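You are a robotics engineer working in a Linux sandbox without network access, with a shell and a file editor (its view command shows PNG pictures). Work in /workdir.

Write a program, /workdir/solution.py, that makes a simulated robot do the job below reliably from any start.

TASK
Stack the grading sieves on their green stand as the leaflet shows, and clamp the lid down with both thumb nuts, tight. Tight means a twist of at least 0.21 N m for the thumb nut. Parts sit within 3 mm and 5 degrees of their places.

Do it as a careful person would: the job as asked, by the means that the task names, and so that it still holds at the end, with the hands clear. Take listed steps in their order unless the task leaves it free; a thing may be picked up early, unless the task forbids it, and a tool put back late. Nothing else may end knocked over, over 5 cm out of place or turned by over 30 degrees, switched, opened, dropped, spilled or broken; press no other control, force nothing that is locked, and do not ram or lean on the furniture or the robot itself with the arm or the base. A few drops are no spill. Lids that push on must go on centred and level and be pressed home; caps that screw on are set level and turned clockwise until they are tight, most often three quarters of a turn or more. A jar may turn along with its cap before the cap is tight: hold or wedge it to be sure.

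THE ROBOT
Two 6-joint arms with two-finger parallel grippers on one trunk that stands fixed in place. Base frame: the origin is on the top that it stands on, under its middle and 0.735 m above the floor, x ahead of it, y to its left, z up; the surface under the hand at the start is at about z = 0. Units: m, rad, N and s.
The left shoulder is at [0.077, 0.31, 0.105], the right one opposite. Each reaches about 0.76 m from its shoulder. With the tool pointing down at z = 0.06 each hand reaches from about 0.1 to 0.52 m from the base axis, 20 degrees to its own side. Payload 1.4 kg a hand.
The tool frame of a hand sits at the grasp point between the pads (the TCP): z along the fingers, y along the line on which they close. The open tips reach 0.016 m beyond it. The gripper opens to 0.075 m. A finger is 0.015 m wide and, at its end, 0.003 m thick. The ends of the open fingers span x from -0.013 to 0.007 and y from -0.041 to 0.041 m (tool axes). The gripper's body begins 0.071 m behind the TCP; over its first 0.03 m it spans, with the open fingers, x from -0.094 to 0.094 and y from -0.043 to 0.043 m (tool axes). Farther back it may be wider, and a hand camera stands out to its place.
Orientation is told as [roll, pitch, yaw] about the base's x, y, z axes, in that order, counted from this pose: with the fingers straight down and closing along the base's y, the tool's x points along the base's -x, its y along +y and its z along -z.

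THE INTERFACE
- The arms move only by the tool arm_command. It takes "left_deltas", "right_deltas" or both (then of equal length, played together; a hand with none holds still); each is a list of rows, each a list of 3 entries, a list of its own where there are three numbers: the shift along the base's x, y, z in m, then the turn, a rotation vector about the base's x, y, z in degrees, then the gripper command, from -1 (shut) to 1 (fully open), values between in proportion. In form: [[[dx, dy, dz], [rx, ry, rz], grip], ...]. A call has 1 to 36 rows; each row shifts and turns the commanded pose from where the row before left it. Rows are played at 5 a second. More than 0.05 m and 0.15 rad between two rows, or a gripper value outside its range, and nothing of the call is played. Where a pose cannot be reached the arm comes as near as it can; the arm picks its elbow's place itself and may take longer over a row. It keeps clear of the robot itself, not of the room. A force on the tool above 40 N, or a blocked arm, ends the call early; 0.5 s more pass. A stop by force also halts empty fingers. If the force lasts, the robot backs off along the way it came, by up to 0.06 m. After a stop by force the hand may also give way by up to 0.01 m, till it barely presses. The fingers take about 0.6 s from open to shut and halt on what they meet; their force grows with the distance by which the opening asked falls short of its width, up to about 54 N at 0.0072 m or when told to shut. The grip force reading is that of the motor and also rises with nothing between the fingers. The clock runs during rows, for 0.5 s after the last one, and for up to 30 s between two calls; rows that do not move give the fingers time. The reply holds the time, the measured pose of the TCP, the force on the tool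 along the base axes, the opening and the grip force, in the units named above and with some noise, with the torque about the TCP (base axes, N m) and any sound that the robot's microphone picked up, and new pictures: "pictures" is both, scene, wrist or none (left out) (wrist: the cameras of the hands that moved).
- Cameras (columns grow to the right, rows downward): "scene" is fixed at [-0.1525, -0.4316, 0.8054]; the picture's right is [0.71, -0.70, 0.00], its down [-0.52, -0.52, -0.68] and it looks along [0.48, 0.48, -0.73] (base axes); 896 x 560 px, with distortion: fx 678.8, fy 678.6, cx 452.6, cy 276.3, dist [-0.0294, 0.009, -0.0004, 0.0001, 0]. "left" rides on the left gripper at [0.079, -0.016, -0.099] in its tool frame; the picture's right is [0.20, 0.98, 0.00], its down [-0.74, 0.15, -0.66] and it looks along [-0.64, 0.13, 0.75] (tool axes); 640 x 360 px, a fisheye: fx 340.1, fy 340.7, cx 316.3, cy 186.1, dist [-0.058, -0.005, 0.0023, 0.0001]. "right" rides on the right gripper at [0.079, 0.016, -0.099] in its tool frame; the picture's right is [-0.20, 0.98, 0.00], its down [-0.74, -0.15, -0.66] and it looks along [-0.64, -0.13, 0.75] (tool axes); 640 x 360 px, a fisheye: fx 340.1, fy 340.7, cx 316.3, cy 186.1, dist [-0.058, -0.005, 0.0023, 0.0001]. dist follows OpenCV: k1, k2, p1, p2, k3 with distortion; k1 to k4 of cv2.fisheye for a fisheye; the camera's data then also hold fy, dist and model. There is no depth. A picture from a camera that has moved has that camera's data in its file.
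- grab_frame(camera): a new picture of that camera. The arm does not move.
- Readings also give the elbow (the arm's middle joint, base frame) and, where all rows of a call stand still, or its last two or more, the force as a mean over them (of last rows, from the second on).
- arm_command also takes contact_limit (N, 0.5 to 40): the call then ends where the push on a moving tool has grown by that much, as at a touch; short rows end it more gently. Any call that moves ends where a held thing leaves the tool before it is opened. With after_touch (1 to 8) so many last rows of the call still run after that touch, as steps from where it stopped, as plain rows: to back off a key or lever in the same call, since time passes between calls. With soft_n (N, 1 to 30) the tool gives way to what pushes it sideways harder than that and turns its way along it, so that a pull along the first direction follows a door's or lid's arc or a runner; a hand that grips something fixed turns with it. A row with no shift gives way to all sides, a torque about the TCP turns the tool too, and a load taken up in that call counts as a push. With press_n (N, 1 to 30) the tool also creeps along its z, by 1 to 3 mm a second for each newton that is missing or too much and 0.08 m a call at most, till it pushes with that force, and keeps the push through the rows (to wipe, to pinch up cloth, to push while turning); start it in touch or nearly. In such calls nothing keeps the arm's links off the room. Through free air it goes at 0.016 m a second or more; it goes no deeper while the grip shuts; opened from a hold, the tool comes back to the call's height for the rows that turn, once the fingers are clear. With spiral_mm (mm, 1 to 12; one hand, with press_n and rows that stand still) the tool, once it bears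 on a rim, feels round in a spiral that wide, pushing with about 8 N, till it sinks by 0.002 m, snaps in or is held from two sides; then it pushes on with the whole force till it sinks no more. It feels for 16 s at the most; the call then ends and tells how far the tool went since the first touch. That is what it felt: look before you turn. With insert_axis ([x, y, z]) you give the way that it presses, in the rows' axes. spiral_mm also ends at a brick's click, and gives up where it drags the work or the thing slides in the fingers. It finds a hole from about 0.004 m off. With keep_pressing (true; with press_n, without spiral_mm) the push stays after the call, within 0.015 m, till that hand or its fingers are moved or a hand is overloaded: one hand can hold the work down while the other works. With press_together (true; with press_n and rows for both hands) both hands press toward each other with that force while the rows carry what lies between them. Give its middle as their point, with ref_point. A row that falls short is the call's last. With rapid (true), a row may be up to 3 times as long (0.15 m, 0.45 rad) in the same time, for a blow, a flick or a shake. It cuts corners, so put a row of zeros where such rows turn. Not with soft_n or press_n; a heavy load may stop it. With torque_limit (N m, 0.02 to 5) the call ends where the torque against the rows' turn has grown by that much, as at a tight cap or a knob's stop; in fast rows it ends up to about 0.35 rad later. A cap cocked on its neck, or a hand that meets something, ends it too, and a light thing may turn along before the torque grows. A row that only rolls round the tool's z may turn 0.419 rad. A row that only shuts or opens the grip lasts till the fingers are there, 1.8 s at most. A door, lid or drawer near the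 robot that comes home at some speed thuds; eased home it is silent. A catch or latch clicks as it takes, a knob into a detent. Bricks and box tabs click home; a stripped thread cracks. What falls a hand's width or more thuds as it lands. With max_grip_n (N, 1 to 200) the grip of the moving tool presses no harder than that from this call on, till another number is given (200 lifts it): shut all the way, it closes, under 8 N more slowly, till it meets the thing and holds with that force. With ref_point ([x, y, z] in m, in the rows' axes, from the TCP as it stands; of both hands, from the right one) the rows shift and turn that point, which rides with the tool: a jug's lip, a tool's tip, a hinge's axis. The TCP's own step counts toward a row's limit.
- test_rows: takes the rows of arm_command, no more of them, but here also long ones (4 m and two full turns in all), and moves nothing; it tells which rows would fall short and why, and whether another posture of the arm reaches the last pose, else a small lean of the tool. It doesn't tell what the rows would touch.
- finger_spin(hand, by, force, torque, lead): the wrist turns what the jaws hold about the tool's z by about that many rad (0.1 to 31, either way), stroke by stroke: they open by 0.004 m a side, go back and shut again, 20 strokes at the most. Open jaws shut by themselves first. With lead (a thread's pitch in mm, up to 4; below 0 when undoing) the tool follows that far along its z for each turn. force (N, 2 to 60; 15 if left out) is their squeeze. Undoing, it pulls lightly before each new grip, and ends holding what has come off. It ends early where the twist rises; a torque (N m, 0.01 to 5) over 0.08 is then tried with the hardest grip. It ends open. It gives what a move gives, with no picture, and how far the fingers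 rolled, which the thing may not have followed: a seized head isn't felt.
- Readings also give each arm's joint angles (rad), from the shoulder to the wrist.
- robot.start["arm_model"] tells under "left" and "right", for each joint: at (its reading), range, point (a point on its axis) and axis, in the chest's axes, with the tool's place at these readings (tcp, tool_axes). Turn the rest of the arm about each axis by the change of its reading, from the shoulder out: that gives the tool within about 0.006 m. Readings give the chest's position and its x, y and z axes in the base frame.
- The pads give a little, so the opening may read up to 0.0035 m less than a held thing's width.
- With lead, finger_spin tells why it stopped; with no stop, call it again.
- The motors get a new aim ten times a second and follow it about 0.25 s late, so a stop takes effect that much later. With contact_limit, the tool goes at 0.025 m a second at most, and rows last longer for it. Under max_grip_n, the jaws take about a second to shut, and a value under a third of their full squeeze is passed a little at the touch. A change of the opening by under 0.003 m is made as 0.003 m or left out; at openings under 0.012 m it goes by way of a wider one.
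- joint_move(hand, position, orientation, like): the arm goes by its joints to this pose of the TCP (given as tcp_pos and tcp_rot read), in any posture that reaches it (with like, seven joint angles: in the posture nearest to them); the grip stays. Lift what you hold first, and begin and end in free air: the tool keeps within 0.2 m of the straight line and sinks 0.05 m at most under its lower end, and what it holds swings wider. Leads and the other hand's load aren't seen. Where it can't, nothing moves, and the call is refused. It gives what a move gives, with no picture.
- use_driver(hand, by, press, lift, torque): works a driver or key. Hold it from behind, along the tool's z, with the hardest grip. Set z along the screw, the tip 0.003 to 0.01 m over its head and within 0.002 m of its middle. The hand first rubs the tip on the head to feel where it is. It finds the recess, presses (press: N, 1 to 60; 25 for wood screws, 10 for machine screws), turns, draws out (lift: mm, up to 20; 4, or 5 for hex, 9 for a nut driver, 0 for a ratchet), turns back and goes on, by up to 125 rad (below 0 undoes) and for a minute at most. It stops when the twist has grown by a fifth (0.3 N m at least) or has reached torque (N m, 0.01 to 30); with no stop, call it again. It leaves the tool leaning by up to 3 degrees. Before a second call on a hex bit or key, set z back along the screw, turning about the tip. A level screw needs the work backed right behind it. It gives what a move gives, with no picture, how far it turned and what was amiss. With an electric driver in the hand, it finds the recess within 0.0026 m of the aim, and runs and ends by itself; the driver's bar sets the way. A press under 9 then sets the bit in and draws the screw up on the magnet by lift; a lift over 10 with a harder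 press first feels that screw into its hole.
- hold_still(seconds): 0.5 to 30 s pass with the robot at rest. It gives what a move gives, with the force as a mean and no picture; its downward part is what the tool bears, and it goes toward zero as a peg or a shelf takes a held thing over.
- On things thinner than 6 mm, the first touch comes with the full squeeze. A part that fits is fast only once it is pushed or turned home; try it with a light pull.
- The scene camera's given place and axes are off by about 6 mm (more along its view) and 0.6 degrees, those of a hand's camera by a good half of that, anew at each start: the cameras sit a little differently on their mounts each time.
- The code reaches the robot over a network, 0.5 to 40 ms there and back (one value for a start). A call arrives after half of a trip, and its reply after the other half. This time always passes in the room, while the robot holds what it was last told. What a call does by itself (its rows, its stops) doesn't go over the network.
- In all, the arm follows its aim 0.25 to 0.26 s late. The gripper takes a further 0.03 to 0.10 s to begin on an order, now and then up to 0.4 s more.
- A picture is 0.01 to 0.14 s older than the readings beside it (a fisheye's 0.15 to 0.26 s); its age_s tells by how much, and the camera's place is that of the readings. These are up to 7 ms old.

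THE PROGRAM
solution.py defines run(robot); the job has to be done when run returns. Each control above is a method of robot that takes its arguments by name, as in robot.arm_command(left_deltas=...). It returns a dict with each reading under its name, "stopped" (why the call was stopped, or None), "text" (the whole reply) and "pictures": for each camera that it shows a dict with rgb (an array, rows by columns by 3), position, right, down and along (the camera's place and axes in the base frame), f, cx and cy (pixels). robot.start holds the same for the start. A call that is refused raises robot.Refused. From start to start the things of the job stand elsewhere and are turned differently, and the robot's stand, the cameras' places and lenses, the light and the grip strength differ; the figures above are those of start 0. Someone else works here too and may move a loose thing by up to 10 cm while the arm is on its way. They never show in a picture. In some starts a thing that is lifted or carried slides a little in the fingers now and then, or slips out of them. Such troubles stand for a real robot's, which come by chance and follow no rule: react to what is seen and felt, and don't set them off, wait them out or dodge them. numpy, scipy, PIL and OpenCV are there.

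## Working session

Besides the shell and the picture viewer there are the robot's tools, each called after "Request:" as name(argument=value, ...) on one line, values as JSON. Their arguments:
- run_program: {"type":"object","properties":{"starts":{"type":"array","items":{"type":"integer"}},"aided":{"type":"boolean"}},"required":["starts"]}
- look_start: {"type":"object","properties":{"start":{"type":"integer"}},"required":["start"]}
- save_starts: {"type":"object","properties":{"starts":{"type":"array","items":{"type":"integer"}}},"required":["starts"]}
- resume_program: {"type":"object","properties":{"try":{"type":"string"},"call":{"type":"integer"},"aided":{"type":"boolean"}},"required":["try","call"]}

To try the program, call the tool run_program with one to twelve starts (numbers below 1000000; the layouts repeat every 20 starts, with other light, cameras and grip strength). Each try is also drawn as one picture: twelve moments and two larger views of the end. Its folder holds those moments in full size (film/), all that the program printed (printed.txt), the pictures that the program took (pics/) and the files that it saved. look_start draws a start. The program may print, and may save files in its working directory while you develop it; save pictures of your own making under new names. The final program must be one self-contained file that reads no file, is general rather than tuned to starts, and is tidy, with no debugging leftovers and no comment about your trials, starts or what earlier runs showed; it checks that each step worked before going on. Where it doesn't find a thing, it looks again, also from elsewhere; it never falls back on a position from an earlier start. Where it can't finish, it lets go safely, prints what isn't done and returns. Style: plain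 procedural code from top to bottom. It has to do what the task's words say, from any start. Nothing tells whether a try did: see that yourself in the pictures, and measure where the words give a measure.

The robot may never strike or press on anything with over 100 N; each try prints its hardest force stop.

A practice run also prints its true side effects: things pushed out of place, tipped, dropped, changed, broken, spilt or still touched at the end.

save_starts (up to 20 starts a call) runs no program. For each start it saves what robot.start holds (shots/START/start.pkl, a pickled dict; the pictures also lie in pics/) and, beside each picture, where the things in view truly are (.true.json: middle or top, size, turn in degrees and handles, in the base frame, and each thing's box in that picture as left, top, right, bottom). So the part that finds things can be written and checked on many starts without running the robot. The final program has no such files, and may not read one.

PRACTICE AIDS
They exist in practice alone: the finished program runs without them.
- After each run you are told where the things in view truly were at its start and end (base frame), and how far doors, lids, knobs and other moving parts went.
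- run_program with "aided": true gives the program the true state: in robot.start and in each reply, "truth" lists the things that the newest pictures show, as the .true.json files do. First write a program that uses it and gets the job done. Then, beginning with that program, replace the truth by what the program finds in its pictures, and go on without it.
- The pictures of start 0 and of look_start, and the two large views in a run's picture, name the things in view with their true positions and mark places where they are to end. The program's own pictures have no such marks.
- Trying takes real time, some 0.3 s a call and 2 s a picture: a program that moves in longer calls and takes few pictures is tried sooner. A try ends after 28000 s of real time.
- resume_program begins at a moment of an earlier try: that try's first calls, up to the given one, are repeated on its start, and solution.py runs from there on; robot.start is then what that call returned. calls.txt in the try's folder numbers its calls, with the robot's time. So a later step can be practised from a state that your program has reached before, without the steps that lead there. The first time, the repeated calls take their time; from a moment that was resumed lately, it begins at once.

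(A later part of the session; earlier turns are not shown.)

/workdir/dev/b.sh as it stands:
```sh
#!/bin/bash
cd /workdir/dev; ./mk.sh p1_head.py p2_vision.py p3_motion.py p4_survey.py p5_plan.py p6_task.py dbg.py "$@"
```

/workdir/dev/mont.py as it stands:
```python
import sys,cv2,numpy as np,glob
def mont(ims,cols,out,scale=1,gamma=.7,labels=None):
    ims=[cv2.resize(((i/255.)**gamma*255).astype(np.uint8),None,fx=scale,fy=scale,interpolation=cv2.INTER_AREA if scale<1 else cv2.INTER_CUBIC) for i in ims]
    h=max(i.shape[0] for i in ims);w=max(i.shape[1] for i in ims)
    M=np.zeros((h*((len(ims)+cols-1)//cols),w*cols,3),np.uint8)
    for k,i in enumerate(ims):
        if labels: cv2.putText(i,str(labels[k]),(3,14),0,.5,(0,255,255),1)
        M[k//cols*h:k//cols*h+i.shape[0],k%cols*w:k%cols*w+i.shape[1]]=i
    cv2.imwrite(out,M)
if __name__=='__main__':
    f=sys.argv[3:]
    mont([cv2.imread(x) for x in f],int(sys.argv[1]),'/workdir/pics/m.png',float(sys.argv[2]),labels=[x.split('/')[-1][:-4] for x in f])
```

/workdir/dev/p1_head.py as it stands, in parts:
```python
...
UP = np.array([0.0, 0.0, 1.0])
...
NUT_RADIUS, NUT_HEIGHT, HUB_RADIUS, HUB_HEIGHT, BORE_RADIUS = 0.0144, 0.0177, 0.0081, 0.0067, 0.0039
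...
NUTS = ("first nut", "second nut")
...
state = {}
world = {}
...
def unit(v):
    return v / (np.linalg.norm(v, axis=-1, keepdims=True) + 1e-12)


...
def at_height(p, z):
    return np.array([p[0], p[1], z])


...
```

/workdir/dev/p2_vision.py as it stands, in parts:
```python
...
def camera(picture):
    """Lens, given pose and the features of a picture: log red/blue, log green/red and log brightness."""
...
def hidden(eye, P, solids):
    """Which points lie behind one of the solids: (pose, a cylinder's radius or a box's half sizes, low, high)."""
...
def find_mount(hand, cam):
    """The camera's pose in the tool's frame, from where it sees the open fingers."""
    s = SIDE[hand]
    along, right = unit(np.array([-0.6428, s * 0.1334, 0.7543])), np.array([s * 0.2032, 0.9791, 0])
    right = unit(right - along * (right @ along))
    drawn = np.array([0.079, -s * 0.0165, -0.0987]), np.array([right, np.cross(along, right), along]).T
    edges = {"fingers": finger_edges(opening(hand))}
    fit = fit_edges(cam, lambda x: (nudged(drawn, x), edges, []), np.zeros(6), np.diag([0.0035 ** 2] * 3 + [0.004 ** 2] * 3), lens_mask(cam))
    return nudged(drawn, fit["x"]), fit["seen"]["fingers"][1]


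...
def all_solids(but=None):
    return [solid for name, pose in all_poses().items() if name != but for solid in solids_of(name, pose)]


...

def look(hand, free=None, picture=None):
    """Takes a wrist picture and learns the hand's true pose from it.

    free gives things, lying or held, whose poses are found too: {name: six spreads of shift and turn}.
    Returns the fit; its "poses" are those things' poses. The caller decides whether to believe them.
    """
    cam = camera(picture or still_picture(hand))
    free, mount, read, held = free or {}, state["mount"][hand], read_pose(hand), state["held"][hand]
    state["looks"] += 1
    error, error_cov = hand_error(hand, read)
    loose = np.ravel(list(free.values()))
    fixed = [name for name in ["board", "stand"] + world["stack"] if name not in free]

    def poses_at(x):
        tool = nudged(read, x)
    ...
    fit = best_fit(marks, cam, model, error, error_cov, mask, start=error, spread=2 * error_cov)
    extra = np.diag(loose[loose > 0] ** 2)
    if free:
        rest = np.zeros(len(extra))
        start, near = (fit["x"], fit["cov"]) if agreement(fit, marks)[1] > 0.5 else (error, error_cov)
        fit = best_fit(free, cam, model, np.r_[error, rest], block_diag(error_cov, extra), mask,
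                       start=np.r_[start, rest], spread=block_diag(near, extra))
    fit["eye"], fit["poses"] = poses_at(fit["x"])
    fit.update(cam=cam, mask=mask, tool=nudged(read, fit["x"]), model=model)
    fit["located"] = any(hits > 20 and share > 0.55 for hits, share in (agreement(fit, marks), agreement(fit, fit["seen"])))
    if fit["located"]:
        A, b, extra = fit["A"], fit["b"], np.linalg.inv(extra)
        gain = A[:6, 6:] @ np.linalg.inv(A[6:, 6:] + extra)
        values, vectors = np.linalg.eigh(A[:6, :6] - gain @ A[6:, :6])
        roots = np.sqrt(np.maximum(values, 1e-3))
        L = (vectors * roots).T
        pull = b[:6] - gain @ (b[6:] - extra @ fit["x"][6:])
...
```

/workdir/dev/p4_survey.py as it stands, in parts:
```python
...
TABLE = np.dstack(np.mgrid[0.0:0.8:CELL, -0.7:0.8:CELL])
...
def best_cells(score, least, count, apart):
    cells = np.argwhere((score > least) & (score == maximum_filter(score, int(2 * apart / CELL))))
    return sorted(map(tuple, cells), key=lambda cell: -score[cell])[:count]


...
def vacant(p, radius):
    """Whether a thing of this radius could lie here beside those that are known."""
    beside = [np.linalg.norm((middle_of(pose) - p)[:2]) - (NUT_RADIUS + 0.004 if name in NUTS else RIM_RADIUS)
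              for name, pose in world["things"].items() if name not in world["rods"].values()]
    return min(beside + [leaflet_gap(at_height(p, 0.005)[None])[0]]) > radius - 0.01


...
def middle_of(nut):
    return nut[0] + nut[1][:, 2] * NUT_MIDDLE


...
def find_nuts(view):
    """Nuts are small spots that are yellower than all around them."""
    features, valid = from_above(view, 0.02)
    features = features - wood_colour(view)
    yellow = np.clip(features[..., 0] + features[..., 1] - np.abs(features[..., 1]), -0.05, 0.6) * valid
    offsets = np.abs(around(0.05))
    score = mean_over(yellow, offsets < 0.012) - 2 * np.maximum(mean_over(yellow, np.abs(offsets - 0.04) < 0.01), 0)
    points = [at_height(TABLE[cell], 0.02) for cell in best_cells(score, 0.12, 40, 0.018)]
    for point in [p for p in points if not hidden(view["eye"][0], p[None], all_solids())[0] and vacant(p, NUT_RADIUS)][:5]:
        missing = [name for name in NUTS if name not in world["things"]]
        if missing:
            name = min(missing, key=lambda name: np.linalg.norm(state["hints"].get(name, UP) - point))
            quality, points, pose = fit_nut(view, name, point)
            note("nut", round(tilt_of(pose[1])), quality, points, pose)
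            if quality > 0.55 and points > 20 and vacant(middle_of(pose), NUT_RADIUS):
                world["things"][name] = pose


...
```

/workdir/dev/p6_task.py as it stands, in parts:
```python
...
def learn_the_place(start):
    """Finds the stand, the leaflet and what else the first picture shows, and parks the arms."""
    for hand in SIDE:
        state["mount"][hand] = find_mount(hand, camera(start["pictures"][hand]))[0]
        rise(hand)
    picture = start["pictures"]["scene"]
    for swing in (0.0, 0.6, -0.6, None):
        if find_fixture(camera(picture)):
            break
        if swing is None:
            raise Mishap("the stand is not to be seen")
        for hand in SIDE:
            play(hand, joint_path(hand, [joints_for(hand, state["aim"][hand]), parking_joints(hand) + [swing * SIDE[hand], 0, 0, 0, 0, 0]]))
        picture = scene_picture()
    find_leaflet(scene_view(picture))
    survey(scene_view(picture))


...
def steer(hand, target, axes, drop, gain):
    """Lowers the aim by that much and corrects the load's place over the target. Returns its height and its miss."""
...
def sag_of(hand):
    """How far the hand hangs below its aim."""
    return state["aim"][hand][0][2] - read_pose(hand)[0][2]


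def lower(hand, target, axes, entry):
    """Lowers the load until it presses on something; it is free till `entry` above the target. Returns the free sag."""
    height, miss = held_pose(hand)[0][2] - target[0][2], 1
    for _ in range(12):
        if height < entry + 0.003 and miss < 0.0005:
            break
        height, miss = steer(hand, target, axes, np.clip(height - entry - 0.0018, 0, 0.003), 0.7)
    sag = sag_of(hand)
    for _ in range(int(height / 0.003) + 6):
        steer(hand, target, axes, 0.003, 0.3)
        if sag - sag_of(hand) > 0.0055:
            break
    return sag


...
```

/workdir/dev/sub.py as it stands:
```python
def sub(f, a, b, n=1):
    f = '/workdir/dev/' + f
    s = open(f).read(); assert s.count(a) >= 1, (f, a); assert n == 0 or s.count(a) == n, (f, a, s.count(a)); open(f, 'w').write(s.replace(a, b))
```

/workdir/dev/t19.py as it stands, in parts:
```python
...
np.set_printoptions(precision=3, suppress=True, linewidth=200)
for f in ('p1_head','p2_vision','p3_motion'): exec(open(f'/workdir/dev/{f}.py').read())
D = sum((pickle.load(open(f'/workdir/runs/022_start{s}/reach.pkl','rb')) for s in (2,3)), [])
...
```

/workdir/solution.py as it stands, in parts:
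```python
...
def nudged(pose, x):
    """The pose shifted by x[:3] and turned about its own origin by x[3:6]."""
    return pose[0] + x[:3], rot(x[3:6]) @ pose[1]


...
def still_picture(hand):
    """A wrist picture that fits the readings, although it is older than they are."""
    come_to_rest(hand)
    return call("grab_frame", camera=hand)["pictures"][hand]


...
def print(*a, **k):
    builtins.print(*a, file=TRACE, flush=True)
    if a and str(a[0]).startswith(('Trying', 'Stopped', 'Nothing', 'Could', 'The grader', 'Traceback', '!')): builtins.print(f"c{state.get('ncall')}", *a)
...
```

```bash
cd /workdir && awk '/>> start_nut/{f=1} f{print} /run_down/{if(f) exit}' runs/025_start107/trace.txt | cut -c1-230 | sed 's/board:[^|]*|/|/' | head -110
```

```text
>> start_nut c229 t338.4 first nut
>> find c229 t338.4 first nut
>> study_nut c229 t338.4 first nut
>> look_at c229 t338.4
   look48 c231 l ok d [-0.9  1.4 -2.1] [ 0.3  0.  -0.3] sd [0.3 0.3 0.2] board:102/0.96 plate:72/0.81 seat:17/0.88 rods:32/0.97 pan:27/1.00 fine:46/1.00 medium:29/0.97
   nut 2 0.76 87 [308.4 128.4   8.8]<yaw 0 tilt 2>
   plan first nut {rating: 0.78, hand: left, grip: [-4.2  0.7 21.4]<yaw -10 tilt 140>, axes: <yaw 2 tilt 140>, rod: -1, last: -88.08}
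>> pick c231 t343.9 first nut
   look49 c233 l ok d [ 1.3 -0.5 -0.5] [ 0.1 -0.2  0.1] sd [0.2 0.3 0.1] | first nut [308.9 127.3   8.4
   look50 c236 l ok d [-0.2 -0.4 -0.2] [ 0.1  0.  -0.1] sd [0.3 0.3 0.1] | first nut [309.3 127.4   8.5] tilt 1.9
   look51 c242 l ok d [ 0.   0.2 -0.1] [0.  0.  0.1] sd [0.3 0.3 0.1] | first nut [307.  130.8  66. ] tilt 1.3
   look52 c244 l ok d [-2.2 -3.2  0.6] [-0.  -0.4 -0.1] sd [0.3 0.1 0.2] | first nut [402.2  27.5 216.5] tilt 0.7
>> insert c244 t365.9 left
   look53 c248 l ok d [ 0.1 -0.2  0.1] [-0.  -0.1 -0. ] sd [0.2 0.1 0.2] | first nut [404.9  30.4 206.3] tilt 0.1
   offset [0. 0.] 0.00
     lower c257 p [399.8  30.1 214.2] lag [0.1 0.8 2.6] [ 0.   0.2 -0.3] F [-0.7, 0.2, -0.2] T [0.01, -0.01, 0.02] open 0.0284 49.7
        h/miss/sag 16.9/1.0/2.2 12.4/0.9/3.7 9.2/0.8/3.9 7.8/0.7/4.4 7.8/0.7/4.4 8.8/0.2/3.4 6.6/0.7/2.5 5.9/0.8/0.2 5.7/1.0/-2.6
   look54 c258 l ok d [0.4 0.4 0.2] [-0.1 -0.1  0. ] sd [0.2 0.1 0.1] | first nut [404.7  30.3 193.1] tilt 1.2
   look55 c261 l ok d [0.1 0.5 0. ] [0. 0. 0.] sd [0.2 0.1 0.2] | first nut [404.3  31.  206. ] tilt 0.4
   offset [1.1 0. ] 1.00
     lower c266 p [401.1  29.8 214.4] lag [0.3 0.8 1.1] [0.1 0.1 0.1] F [-0.2, -1.0, 2.2] T [0.05, 0.06, 0.03] open 0.0284 50.1
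        h/miss/sag 17.7/0.3/-0.8 9.0/0.5/4.9 6.8/1.2/4.0 6.1/0.9/1.7 5.9/1.1/-1.1
   look56 c267 l ok d [-0.3 -0.4 -0. ] [ 0. -0.  0.] sd [0.2 0.1 0.1] | first nut [405.8  29.7 193. ] tilt 0.7
   look57 c270 l ok d [0.5 0.6 0.1] [-0.  0.  0.] sd [0.2 0.1 0.2] | first nut [404.3  30.9 205.5] tilt 0.4
   offset [2.2 0. ] 1.10
     lower c280 p [401.3  30.5 214.5] lag [-0.7  0.1  2.3] [-0.1  0.3 -0.1] F [0.7, -0.9, 1.3] T [0.01, 0.02, -0.02] open 0.0284 50.1
        h/miss/sag 17.1/1.2/-0.5 11.7/1.3/1.8 6.4/0.5/4.1 6.9/0.5/3.6 7.1/0.6/3.4 8.9/0.9/1.5 8.5/0.9/1.4 6.3/0.1/3.4 6.1/0.2/0.5 5.9/0.4/-2.3
   look58 c281 l ok d [-0.6 -0.9  0. ] [-0.  -0.1 -0. ] sd [0.2 0.1 0.1] | first nut [405.7  29.9 193. ] tilt 0.7
   look59 c285 l ok d [0.3 0.7 0.2] [-0. -0.  0.] sd [0.2 0.1 0.2] | first nut [404.8  31.2 205.6] tilt 0.4
   offset [1.1 1.1] 1.20
     lower c291 p [400.2  31.4 214.6] lag [-0.3  1.3  3.8] [-0.1  0.   0. ] F [0.4, -1.8, 2.6] T [0.02, 0.02, 0.01] open 0.0283 49.7
        h/miss/sag 14.4/1.6/2.3 10.7/0.1/3.0 7.4/0.2/3.9 6.4/0.4/1.9 6.2/0.4/-1.0 6.0/0.7/-3.8
   look60 c292 l ok d [ 0.1 -0.1  0. ] [0. 0. 0.] sd [0.2 0.1 0.1] | first nut [405.   31.6 193.1] tilt 1.0
   look61 c295 l ok d [ 0.3  0.3 -0.4] [-0.   0.   0.1] sd [0.2 0.1 0.2] | first nut [404.8  31.1 203.8] tilt 0.4
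   offset [ 1.1 -1.1] 1.10
     lower c303 p [400.   28.5 214.5] lag [-0.7  0.6  3.6] [-0.2  0.1  0.1] F [1.4, -1.5, 3.3] T [0.06, 0.1, 0.0] open 0.0283 49.9
        h/miss/sag 15.1/0.7/1.5 10.4/0.3/3.2 6.7/0.9/4.7 6.7/0.7/4.7 6.8/0.4/4.6 6.3/0.6/2.1 6.2/0.2/-0.8 6.0/0.7/-3.6
   look62 c304 l ok d [-0.2 -0.2  0.2] [ 0.1 -0.1 -0. ] sd [0.2 0.1 0.1] | first nut [404.7  28.5 193.2] tilt 1.2
   look63 c308 l ok d [-0.4 -0.6 -0.2] [ 0. -0. -0.] sd [0.2 0.1 0.2] | first nut [403.9  29.7 204.8] tilt 0.4
   offset [-1.1  0. ] 1.00
     lower c314 p [398.1  30.3 214.6] lag [-1.1  0.4  2.1] [-0.3 -0.1 -0.1] F [1.2, -0.7, 1.3] T [0.04, 0.05, 0.02] open 0.0283 49.8
        h/miss/sag 14.0/1.9/4.0 10.3/0.7/4.7 8.6/0.3/4.4 6.2/0.2/3.8 6.2/0.2/0.8 6.1/0.6/-2.1
   look64 c315 l ok d [ 0.1  0.1 -0.2] [-0.  0.  0.] sd [0.2 0.1 0.1] | first nut [403.3  30.5 193. ] tilt 1.4
   look65 c318 l ok d [-0.4 -0.2  0.1] [-0.1  0.  -0. ] sd [0.2 0.1 0.2] | first nut [403.8  30.9 206.2] tilt 0.4
   offset [3.3 0. ] 1.10
     lower c324 p [401.9  30.2 212. ] lag [-2.2  0.8  1.8] [ 0.3  0.4 -0.1] F [0.3, -0.4, 0.3] T [0.0, 0.01, 0.02] open 0.0283 49.9
        h/miss/sag 18.0/1.9/-1.4 12.7/0.7/0.8 6.8/0.4/3.8 5.9/1.1/1.7 5.4/0.3/-0.9 3.3/0.2/-1.8
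   look66 c325 l ok d [0.3 0.3 0.2] [ 0. -0. -0.] sd [0.2 0.1 0.1] | first nut [406.9  31.  190.6] tilt 0.1
   look67 c328 l ok d [0.4 0.8 0.1] [0. 0. 0.] sd [0.2 0.1 0.2] | first nut [405.   32.4 205.6] tilt 0.5
   offset [2.2 1.1] 1.20
     lower c334 p [400.8  31.5 214.4] lag [-0.6  2.2  3.8] [-0.1 -0.   0.3] F [0.5, -0.8, 1.9] T [0.01, 0.04, -0.02] open 0.0283 50.1
        h/miss/sag 13.3/0.5/3.2 10.7/0.7/2.7 7.2/0.1/3.8 6.2/0.8/1.8 6.1/0.6/-1.1 5.8/0.1/-3.8
   look68 c335 l ok d [0.2 0.1 0.1] [-0. -0.  0.] sd [0.2 0.1 0.1] | first nut [405.7  31.8 193.1] tilt 1.1
   look69 c338 l ok d [ 0.3  0.3 -0. ] [ 0. -0.  0.] sd [0.2 0.1 0.2] | first nut [404.3  31.1 204.7] tilt 0.6
   offset [ 2.2 -1.1] 1.10
     lower c346 p [400.7  28.7 215. ] lag [-1.   1.4  1.9] [ 0.3  0.1 -0.2] F [1.2, -1.4, 3.3] T [0.04, 0.11, -0.04] open 0.0283 50.5
        h/miss/sag 12.8/1.3/2.5 10.0/1.0/2.3 6.8/1.0/3.8 6.9/0.5/3.7 7.1/0.8/3.5 6.7/0.4/3.9 6.3/0.6/1.3 6.5/0.8/-1.9
   look70 c347 l ok d [ 0.  -0.1 -0.3] [-0.1  0.   0. ] sd [0.2 0.1 0.1] | first nut [406.1  29.2 193.1] tilt 0.7
Trying again: the first nut does not go into its place.
>> recover c347 t467.9
>> put_down c348 t469.4 left
   look71 c351 l ok d [ 0.4 -1.7  1.1] [ 0.2 -0.3  0. ] sd [0.3 0.4 0.3] | first nut [277.7 245.4  67. ]
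     lower c363 p [277.2 245.2  32.1] lag [-0.3  0.9  6.5] [-0.   0.1  0.2] F [-3.1, 0.7, 4.8] T [0.03, 0.08, 0.03] open 0.0281 50.2
        h/miss/sag 11.4/0.7/0.6 8.7/0.7/0.2 6.2/1.8/-0.2 4.6/0.6/-0.0 4.7/0.7/-0.1 3.8/1.4/0.8 4.1/0.5/0.5 2.4/1.1/-0.8 -0.6/0.1/-0.8 -0.8/0.6/-3.6 -0.9/1.3/-6.5
>> start_nut c366 t494.0 first nut
>> find c366 t494.0 first nut
>> study_nut c366 t494.0 first nut
>> look_at c366 t494.0
   look72 c368 l ok d [ 0.9 -0.9  1.1] [-0.4 -0.1  0.5] sd [0.2 0.3 0.3] board:105/0.96 plate:70/0.59 seat:5/0.60 rods:30/0.60 pan:11/0.82 fine:1/1.00 medium:11/0.55 coarse:9/0.56
   nut 3 0.90 79 [278.5 243.9   7.9]<yaw 0 tilt 3>
   plan first nut {rating: 0.75, hand: left, grip: [-3.4  0.  21.8]<yaw -0 tilt 146>, axes: <yaw 2 tilt 146>, rod: -1, last: -88.08}
>> pick c368 t499.0 first nut
   look73 c370 l ok d [ 0.9 -1.5 -0.3] [-0.4 -0.   0.1] sd [0.2 0.3 0.2] | fir
   look74 c373 l ok d [ 0.8 -0.7 -0.3] [-0.1  0.1 -0. ] sd [0.2 0.4 0.2] | fir
   look75 c378 l ok d [-0.4  0.2 -0.3] [ 0. -0. -0.] sd [0.2 0.3 0.2] | first 
   look76 c380 l ok d [-1.6 -1.6  0.6] [ 0.2 -0.  -0.1] sd [0.3 0.1 0.2] | first nut [401.4  30.1 216.6] tilt 1.2
>> insert c380 t522.6 left
   look77 c384 l ok d [-0.  -0.1  0.1] [ 0. -0.  0.] sd [0.2 0.1 0.2] | first nut [404.9  30.1 203.8] tilt 0.2
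   offset [0. 0.] 0.00
     lower c393 p [401.2  29.5 209. ] lag [ 2.6 -0.5  2. ] [-0.2 -0.6 -0.6] F [2.5, -3.6, 3.1] T [0.54, 0.17, 0.02] open 0.029 49.9
        h/miss/sag 15.7/1.1/4.5 11.9/0.7/5.2 9.5/0.9/4.6 7.2/0.5/5.7 6.0/0.3/3.9 5.1/1.1/1.7 0.1/1.9/3.7 -0.0/1.9/0.8 -0.2/2.0/-2.0
   look78 c394 l ok d [0.6 0.5 0.2] [0. 0. 0.] sd [0.2 0.1 0.1] | first nut [405.6  30.4 187.2] tilt 0.
   look79 c397 l ok d [-0.2  1.4 -0.1] [0.9 0.2 0.1] sd [0.1 0.3 0.2] | first nut [405.3  30.1 187.4] tilt 0.0
>> run_down c397 t542.2 -1
```

```bash
cd /workdir && python3 dev/mont.py 2 0.8 runs/025_start102/look049.jpg runs/025_start102/look050.jpg; grep -n "nut" runs/025_start102/trace.txt | head -8 | cut -c1-200
```

```text
15:   nut 4 0.76 45 [231.8 133.    9. ]<yaw -0 tilt 4>
16:   nut 49 0.56 34 [492.3 225.6   6.7]<yaw 107 tilt 49>
137:>> start_nut c219 t386.9 first nut
138:>> find c219 t386.9 first nut
139:>> study_nut c219 t386.9 first nut
142:   nut 3 0.58 55 [464.2 233.2   9.4]<yaw 0 tilt 3>
143:Trying again: the first nut is not where it was.
145:>> start_nut c222 t400.3 first nut
```

View /workdir/pics/m.png

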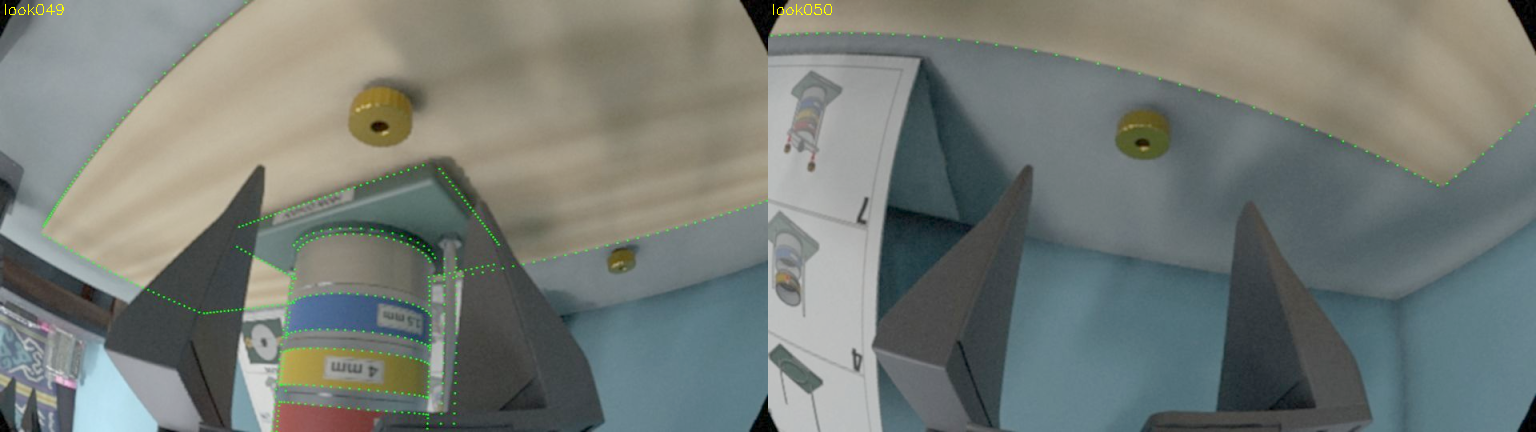

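```bash
cd /workdir/dev && python3 - <<'E'
from sub import sub
sub('p4_survey.py', '''    points = [at_height(TABLE[cell], 0.02) for cell in best_cells(score, 0.12, 40, 0.018)]
    for point in [p for p in points if not hidden(view["eye"][0], p[None], all_solids())[0] and vacant(p, NUT_RADIUS)][:5]:
        missing = [name for name in NUTS if name not in world["things"]]
        if missing:
            name = min(missing, key=lambda name: np.linalg.norm(state["hints"].get(name, UP) - point))
''', '''    eye, points = view["eye"][0], [at_height(TABLE[cell], 0.02) for cell in best_cells(score, 0.12, 40, 0.018)]
    points = [p for p in points if not hidden(eye, p[None], all_solids())[0] and vacant(p, NUT_RADIUS)][:5]

    def off_hint(name, point):
        return np.inf if name in world["things"] else np.linalg.norm(state["hints"].get(name, UP) - point)

    for point in sorted(points, key=lambda p: min(off_hint(name, p) for name in NUTS) > 0.05):
        name = min(NUTS, key=lambda name: off_hint(name, point))
        known = [middle_of(world["things"][nut]) for nut in NUTS if nut in world["things"]]
        if name not in world["things"] and all(np.linalg.norm(np.cross(p - eye, unit(point - eye))) > NUT_RADIUS for p in known):
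''')
sub('p6_task.py', '''        steer(hand, target, axes, 0.003, 0.3)
        if sag - sag_of(hand) > 0.0055:
            break
''', '''        before, height = height, steer(hand, target, axes, 0.003, 0.3)[0]
        if sag - sag_of(hand) > (0.0055 if before - height < 0.0012 else 0.008):
            break
''')
E
sed -n '/^def find_nuts/,/^def survey/p' p4_survey.py; cat t15.py | head -60
```

```text
def find_nuts(view):
    """Nuts are small spots that are yellower than all around them."""
    features, valid = from_above(view, 0.02)
    features = features - wood_colour(view)
    yellow = np.clip(features[..., 0] + features[..., 1] - np.abs(features[..., 1]), -0.05, 0.6) * valid
    offsets = np.abs(around(0.05))
    score = mean_over(yellow, offsets < 0.012) - 2 * np.maximum(mean_over(yellow, np.abs(offsets - 0.04) < 0.01), 0)
    eye, points = view["eye"][0], [at_height(TABLE[cell], 0.02) for cell in best_cells(score, 0.12, 40, 0.018)]
    points = [p for p in points if not hidden(eye, p[None], all_solids())[0] and vacant(p, NUT_RADIUS)][:5]

    def off_hint(name, point):
        return np.inf if name in world["things"] else np.linalg.norm(state["hints"].get(name, UP) - point)

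    for point in sorted(points, key=lambda p: min(off_hint(name, p) for name in NUTS) > 0.05):
        name = min(NUTS, key=lambda name: off_hint(name, point))
        known = [middle_of(world["things"][nut]) for nut in NUTS if nut in world["things"]]
        if name not in world["things"] and all(np.linalg.norm(np.cross(p - eye, unit(point - eye))) > NUT_RADIUS for p in known):
            quality, points, pose = fit_nut(view, name, point)
            note("nut", round(tilt_of(pose[1])), quality, points, pose)
            if quality > 0.55 and points > 20 and vacant(middle_of(pose), NUT_RADIUS):
                world["things"][name] = pose


def survey(view):
exec(open('/workdir/dev/t9.py').read().split("def wall_grip")[0])
NOTES=[]
def note(*a): NOTES.append(a)
def truth_world(s):
    r=load(s); W=copy.deepcopy(world)
    if os.path.exists(f'/workdir/runs/017_start{s}/scene.pkl'):
        p,T=pickle.load(open(f'/workdir/runs/017_start{s}/scene.pkl','rb'))[0]
        old=W['things']; world['things']={}; world_from_truth(T)
        for k,v in world['things'].items():
            if not any(np.linalg.norm(v[0]-o[0])<.01 for o in old.values()): old[k+'x' if k in old else k]=v
    return r,W
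def judge(W,shift):
    out=''
    for kind,name,q,n,pose in NOTES:
        if pose is None or kind!='nut': continue
        k,d=min(((k,np.linalg.norm(pose[0][:2]-shift[:2]-v[0][:2])) for k,v in W['things'].items()),key=lambda a:a[1])
        good=d<.015 and (k==name or (kind=='nut' and k.startswith('nut')))
        out+=f" {name}:{q:.2f}/{n}"+(f"({d*1e3:.0f})" if good else f"!!{k if d<.03 else np.round(pose[0][:2],2)}")
    NOTES.clear(); return out
if __name__=='__main__':
  for s in map(int,sys.argv[1:]):
    r,W=truth_world(s); world.clear(); world.update(things={},stack=[],rods={})
    t=time.time(); cam=camera(r.start['pictures']['scene']); ok=find_fixture(cam)
    if not ok: print(s,'NO FIXTURE'); continue
    view=scene_view(r.start['pictures']['scene']); find_leaflet(view); shift=world['stand'][0]-W['stand'][0]
    t1=time.time(); survey(view)
    if 'medium' not in world['things']: find_nuts(view)
    print(s,np.round(shift[:2]*1e3),round(yaw_of(world['stand'][1]),1),'leaf',np.round((world['leaflet'][0]-W['leaflet'][0]-shift)[:2]*1e3),'%.1f %.1fs'%(t1-t,time.time()-t1),judge(W,shift),'MISSING',[k for k in ORDER+('lid',)+NUTS if k not in world['things']])
```

```bash
cd /workdir/dev && python3 - <<'E'
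from sub import sub
sub('p4_survey.py', '''    eye, points = view["eye"][0], [at_height(TABLE[cell], 0.02) for cell in best_cells(score, 0.12, 40, 0.018)]
    points = [p for p in points if not hidden(eye, p[None], all_solids())[0] and vacant(p, NUT_RADIUS)][:5]
''', '''    eye, spots = view["eye"][0], [at_height(TABLE[cell], 0.02) for cell in best_cells(score, 0.12, 40, 0.018)]
    spots = [p for p in spots if not hidden(eye, p[None], all_solids())[0] and vacant(p, NUT_RADIUS)][:5]
''')
sub('p4_survey.py', 'for point in sorted(points, key=lambda p: min(off_hint', 'for point in sorted(spots, key=lambda p: min(off_hint')
sub('p2_vision.py', '    return nudged(drawn, fit["x"]), fit["seen"]["fingers"][1]\n', '    return nudged(drawn, fit["x"])\n')
sub('p6_task.py', 'camera(start["pictures"][hand]))[0]', 'camera(start["pictures"][hand]))')
E
cat > final.py <<'E'
import re, ast, collections
src = ''.join(open(f'/workdir/dev/{f}.py').read() for f in 'p1_head p2_vision p3_motion p4_survey p5_plan p6_task'.split())
src = ''.join(l for l in src.splitlines(True) if not re.match(r'\s*(if quality > 0.3: )?note\(', l))
for old, new in [('def look(hand, free=None, picture=None):', 'def look(hand, free=None):'),
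                 ('camera(picture or still_picture(hand))', 'camera(still_picture(hand))'),
                 (', model=model)', ')')]:
    assert src.count(old) == 1, old
    src = src.replace(old, new)
open('/workdir/solution.py', 'w').write(src)
tree = ast.parse(src)
loads = collections.Counter(n.id for n in ast.walk(tree) if isinstance(n, ast.Name) and isinstance(n.ctx, ast.Load))
top = []
for n in tree.body:
    if isinstance(n, (ast.FunctionDef, ast.ClassDef)): top.append(n.name)
    elif isinstance(n, ast.Assign): top += [m.id for t in n.targets for m in ast.walk(t) if isinstance(m, ast.Name)]
    elif isinstance(n, (ast.Import, ast.ImportFrom)): top += [(a.asname or a.name) for a in n.names]
print('unused top:', [t for t in top if not loads[t]], 'twice:', [t for t, c in collections.Counter(top).items() if c > 1])
import builtins
known = set(top) | set(dir(builtins))
for f in tree.body:
    if isinstance(f, ast.FunctionDef):
        st = {n.id for n in ast.walk(f) if isinstance(n, ast.Name) and isinstance(n.ctx, ast.Store)} | {n.arg for n in ast.walk(f) if isinstance(n, ast.arg)} | {n.name for n in ast.walk(f) if isinstance(n, (ast.FunctionDef, ast.ExceptHandler)) and n is not f and n.name}
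        ld = {n.id for n in ast.walk(f) if isinstance(n, ast.Name) and isinstance(n.ctx, ast.Load)}
        if st - ld - {'_'}: print('unused in', f.name, st - ld - {'_'})
        if ld - st - known: print('undefined in', f.name, ld - st - known)
        if st & set(top): print('shadows in', f.name, st & set(top))
print(len(src.splitlines()), 'lines, longest', max(map(len, src.splitlines())), 'over 130:', sum(len(l) > 130 for l in src.splitlines()))
E
python3 final.py; grep -n "find_mount" *.py | grep -v "^p[0-9]_" | head; python3 t15.py 0 1 2 3 4 5 6 7 8 9 2>&1 | cut -c1-200
```

```text
unused top: ['on_level'] twice: []
shadows in thinned {'run'}
shadows in coarse_search {'best'}
shadows in fit_edges {'pick'}
unused in leaflet_edges {'eye'}
unused in lid_edges {'near'}
shadows in lid_edges {'lower'}
shadows in stroke_range {'run'}
shadows in plan_relay {'pick'}
shadows in learn_the_place {'swing'}
1815 lines, longest 155 over 130: 27
e10.py:14:            state['mount'][h], q = find_mount(h, camera(robot.start['pictures'][h])); print(h, state['mount'][h][0], q)
e3.py:38:            state['mount'][h], q = find_mount(h, camera(robot.start['pictures'][h])); print(h, state['mount'][h][0], q)
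e4.py:41:            state['mount'][h], q = find_mount(h, camera(robot.start['pictures'][h])); print(h, state['mount'][h][0], q)
t17.py:3:    r=load(s); state['mount']={h:find_mount(h,camera(r.start['pictures'][h]))[0] for h in SIDE}
0 [ 2. -3.] 0.3 leaf [  4. -10.] 2.7 2.4s  6:0.79/39(3) 7:0.92/41(3) MISSING ['medium', 'lid']
1 [-9.  9.] 0.8 leaf [ 5. -4.] 2.7 2.5s  6:0.91/41(4) 50:0.74/35(10) MISSING ['fine']
2 [-14.  -4.] 0.1 leaf [  4. -14.] 2.7 1.9s  50:0.59/32!![ 0.19 -0.3 ] 5:0.86/31(2) MISSING ['medium', 'lid']
3 [5. 0.] -0.1 leaf [ 0. 71.] 3.0 2.3s  1:0.86/40(1) 6:0.89/38(1) MISSING []
4 [-0.  0.] -0.4 leaf [ 0. -0.] 2.8 2.8s  2:0.84/43(1) 2:0.87/45(2) MISSING ['pan', 'fine', 'medium', 'coarse', 'lid']
5 [13.  8.] -0.2 leaf [ 3. -7.] 3.1 2.6s  1:0.88/35(9) 6:0.84/40(1) MISSING ['fine']
6 [ 6. -3.] -0.1 leaf [15.  1.] 2.9 2.6s  1:0.88/49(1) 5:0.79/45(1) MISSING ['fine', 'coarse']
7 [-3.  4.] 0.1 leaf [0. 1.] 2.7 2.3s  3:0.85/33(0) 52:0.64/33(9) MISSING ['pan', 'fine', 'medium']
8 [-1.  4.] -0.0 leaf [ 3. -9.] 2.9 2.1s  6:0.86/37(2) 49:0.77/38(8) MISSING ['medium']
9 [-4. -1.] 0.3 leaf [  4. -14.] 2.8 2.6s  3:0.84/37(2) 46:0.90/36!!nut1 MISSING ['pan', 'lid']
```

```bash
cd /workdir/dev && grep -n "on_level" *.py | cut -c1-60 | head; awk 'length>125{print FILENAME":"FNR": "$0}' p1_head.py p2_vision.py p3_motion.py p4_survey.py p5_plan.py p6_task.py
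```

```text
cam.py:38:def on_level(cam, uv, z):
p2_old.py:39:def on_level(cam, pose, pixels, z):
p2_vision.py:39:def on_level(cam, pose, pixels, z):
t21.py:43:        middle=on_level(view['cam'],view['eye'],px
p2_vision.py:77:     return edge(pose[0] + z * height + (radius - rounding * out[0]) * radial, c * y - s * x, out[0] * radial + out[1] * z, change, rounding)
p2_vision.py:102:         edges.append(line_edge(middle - reach, middle + reach, int(2 * half[1 - k % 2] / spacing + 0.37), out, change, rounding))
p2_vision.py:173:     strength = np.where(change.any(1)[:, None], (slope * change[:, None]).sum(2), np.linalg.norm(slope * [1, 1, 0.7], axis=2))
p2_vision.py:240:     seen = {name: (int((names == name).sum()), float(hit[names == name].sum() / max((names == name).sum(), 1))) for name in edges}
p2_vision.py:268:     fit = fit_edges(cam, lambda x: (nudged(drawn, x), edges, []), np.zeros(6), np.diag([0.0035 ** 2] * 3 + [0.004 ** 2] * 3), lens_mask(cam))
p2_vision.py:293:     corners = [pose[0] + pose[1] @ [LEAFLET_LEAN * up, LEAFLET_HALF * side, LEAFLET_TOP * up] for up, side in ((0, 1), (0, -1), (1, -1), (1, 1))]
p2_vision.py:294:     return np.vstack([line_edge(a, b, 30, unit(a + b - corners[0] - corners[2]), DARKER) for a, b in zip(corners, corners[1:] + corners[:1])])
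p2_vision.py:341:     return [ring_edge(pose, low, radius, n, change, arcs[int(level < low)]), ring_edge(pose, high, radius, n, change, arcs[int(level > high)]),
p2_vision.py:354:                      + [hub, ring_edge(pose, face, BORE_RADIUS, 10, ANY), ring_edge(pose, max(face, HUB_HEIGHT), NUT_RADIUS, 14, ANY, near)])
p2_vision.py:376:         return [(pose, RIM_RADIUS - 0.001, 0.008, LID_DISC - 0.001), (pose, np.subtract(BAR_HALF, 0.0005), BAR_LOW + 0.0005, BAR_TOP - 0.0005),
p2_vision.py:378:     return [(pose, NUT_RADIUS - 0.0006, HUB_HEIGHT + 0.0004, NUT_HEIGHT - 0.0004), (pose, HUB_RADIUS - 0.0006, 0.0004, HUB_HEIGHT)]
p3_motion.py:7:     finger = np.array([[4, 2, 12, 3], [2, 3, 4, 5], [-6, 2, 2, 4], [2, 4, -8, 6], [-14, 3, -9, 5], [0, 7, -22, 8], [-13, 6, -22, 8],
p3_motion.py:14:     body += [[86, 17 * side, -107, 20], [62, 13 * side, -112, 10], [42, 10 * side, -116, 10], [22, 7 * side, -120, 10], [2, 4 * side, -124, 10]]
p3_motion.py:42:     """How far the wrist is from coming too near to the first joint's axis, and the gripper to the arm's foot and upper arm."""
p3_motion.py:47:     body = np.c_[np.vstack([points[0] + np.outer([0.03, 0.11], UP), np.linspace(points[1], points[2], 9)[1:6]]), [0.08, 0.064] + [0.036] * 5]
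p3_motion.py:53:     """How much room the arm has at a read pose, in rad or the like: to its joints' ends, its full stretch and its own body."""
p3_motion.py:106:     rest = np.vstack([placed(hand_balls(other, 0.075, state["held"][other])[10::4], pose), arm_balls(other, joints_for(other, pose))])
p3_motion.py:192:         n = int(4.8 * max(np.linalg.norm(moves[:, :3], axis=1).max() / step, np.linalg.norm(moves[:, 3:], axis=1).max() / turn)) + 1
p3_motion.py:214:         wanted = np.min([[0.022] * n] + [[r - 0.003 + 0.15 * np.linalg.norm(p - end[0]) for p, _ in poses] for r, end in zip(end_room, ends)], 0)
p3_motion.py:224:         q = q + chance.normal(size=6) * [0.1, 0.1, 0.1, 0.15, 0.08, 0.15] + np.array([0, -0.45, 0, 0.1, 0, 0]) * chance.random()
p3_motion.py:270:     state.update(aim={hand: read_pose(hand) for hand in SIDE}, gripper={hand: hand_balls(hand, 0.075, None) for hand in SIDE})
p4_survey.py:45:         beyond = np.array([s * local.real - PLATE_HALF[0] for s in (1, -1)] + [s * local.imag - PLATE_HALF[1] for s in (1, -1)])
p4_survey.py:52:         return eye, {**stand_edges(eye[0], poses["stand"]), "board": board_edges(eye[0], poses["board"])}, solids_of("stand", poses["stand"])
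p4_survey.py:86:     fits = [fit_thing(view, "leaflet", compose(world["board"], (np.array([BOARD_HALF[0] + 0.03, y, 0]), np.eye(3))), [0.012, 0.015, 0, 0, 0, 0.03])
p4_survey.py:106:     P = world["board"][0] + np.c_[chance.uniform(-1, 1, (600, 2)) * BOARD_HALF, np.full(600, BOARD_TOP)] @ world["board"][1].T
p4_survey.py:117:     pixels = np.array([project(view["cam"], view["eye"], ring_edge(pose, z, RIM_RADIUS, 21, ANY, arc)[:, :3]) for z in heights])
p4_survey.py:122:     votes = np.bincount(np.linalg.norm(colours - [BAND_COLOURS[name] for name in ORDER], axis=2).argmin(1), minlength=4) / len(colours)
p4_survey.py:166:     fits = [fit_thing(view, "lid", (p, rz(yaw)), [0.003, 0.003, 0, 0, 0, 0.15]) for p in places for yaw in np.arange(0, 3.1, 0.35)]
p4_survey.py:179:     lowest = min(h * R[2, 2] - r * np.hypot(R[0, 2], R[1, 2]) for h, r in ((0, HUB_RADIUS), (HUB_HEIGHT, NUT_RADIUS), (NUT_HEIGHT, NUT_RADIUS)))
p4_survey.py:193:     axes = [np.eye(3), rx(np.pi)] + [rz(yaw) @ ry(tilt) for tilt in (0.88, np.pi / 2) for yaw in np.arange(0, 6.2, np.pi / 5)]
p4_survey.py:203:                 fits += [fit_thing(view, name, resting_nut(middle, R, ground), [spread, spread, 0.001, 0.12, 0.12, 0]) for R in tried]
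p4_survey.py:227:         if name not in world["things"] and all(np.linalg.norm(np.cross(p - eye, unit(point - eye))) > NUT_RADIUS for p in known):
p5_plan.py:64:             plans.append({"rating": min(max(picks), max(puts)) + liking, "hand": hand, "grip": grips[np.argmax(picks)], "axes": grips[np.argmax(puts)][1]})
p5_plan.py:121:     spots = [world["board"][0] + world["board"][1] @ [x, y, 0] for x, y in product(np.arange(-0.09, 0.091, 0.03), np.arange(-0.34, 0.341, 0.04))]
p5_plan.py:122:     others = [(pose[0], 0.02 if other in NUTS else 0.085 if other == "lid" else RIM_RADIUS) for other, pose in world["things"].items() if other != name]
p5_plan.py:144:     for hand, lean, side in product(SIDE, range(-30, 181, 15) if name in NUTS else (-10, 10, 30), (1, -1) if name in ORDER else (1,)):
p5_plan.py:165:         if room > 0.08 and not hidden(eye, point + np.array([[0, 0.02, 0], [0, -0.02, 0], [0.02, 0, 0], [-0.02, 0, 0]]), solids).any():
p5_plan.py:166:             leeway = gaps(np.vstack([placed(hand_balls(hand, 0.075, None), pose), arm_balls(hand, joints_for(hand, pose))])).min()
p5_plan.py:167:             score = min(room / 0.2, leeway / 0.035, 1) - abs(yaw) / 500 - abs(lean - 20) / 200 + 0.03 * min(state["mishaps"], 4) * chance.normal()
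p6_task.py:35:             play(hand, joint_path(hand, [joints_for(hand, state["aim"][hand]), parking_joints(hand) + [swing * SIDE[hand], 0, 0, 0, 0, 0]]))
p6_task.py:306:     if agreement(view, [name])[1] < 0.55 or np.linalg.norm((pose[0] - old[0])[:2]) > 0.003 or pose[0][2] > THREAD_START + 0.002:
p6_task.py:339:     work = {"lead": np.zeros(3), **state["sweeps"].get((hand, k), {}), "hand": hand, "nut": name, "first": first, "last": last}
p6_task.py:374:         note("run", name, strokes, round(height * 1e3, 2), "lag", np.round((true_pose(hand)[0] - round_nut(name, first)[0]) * 1e3, 1))
```

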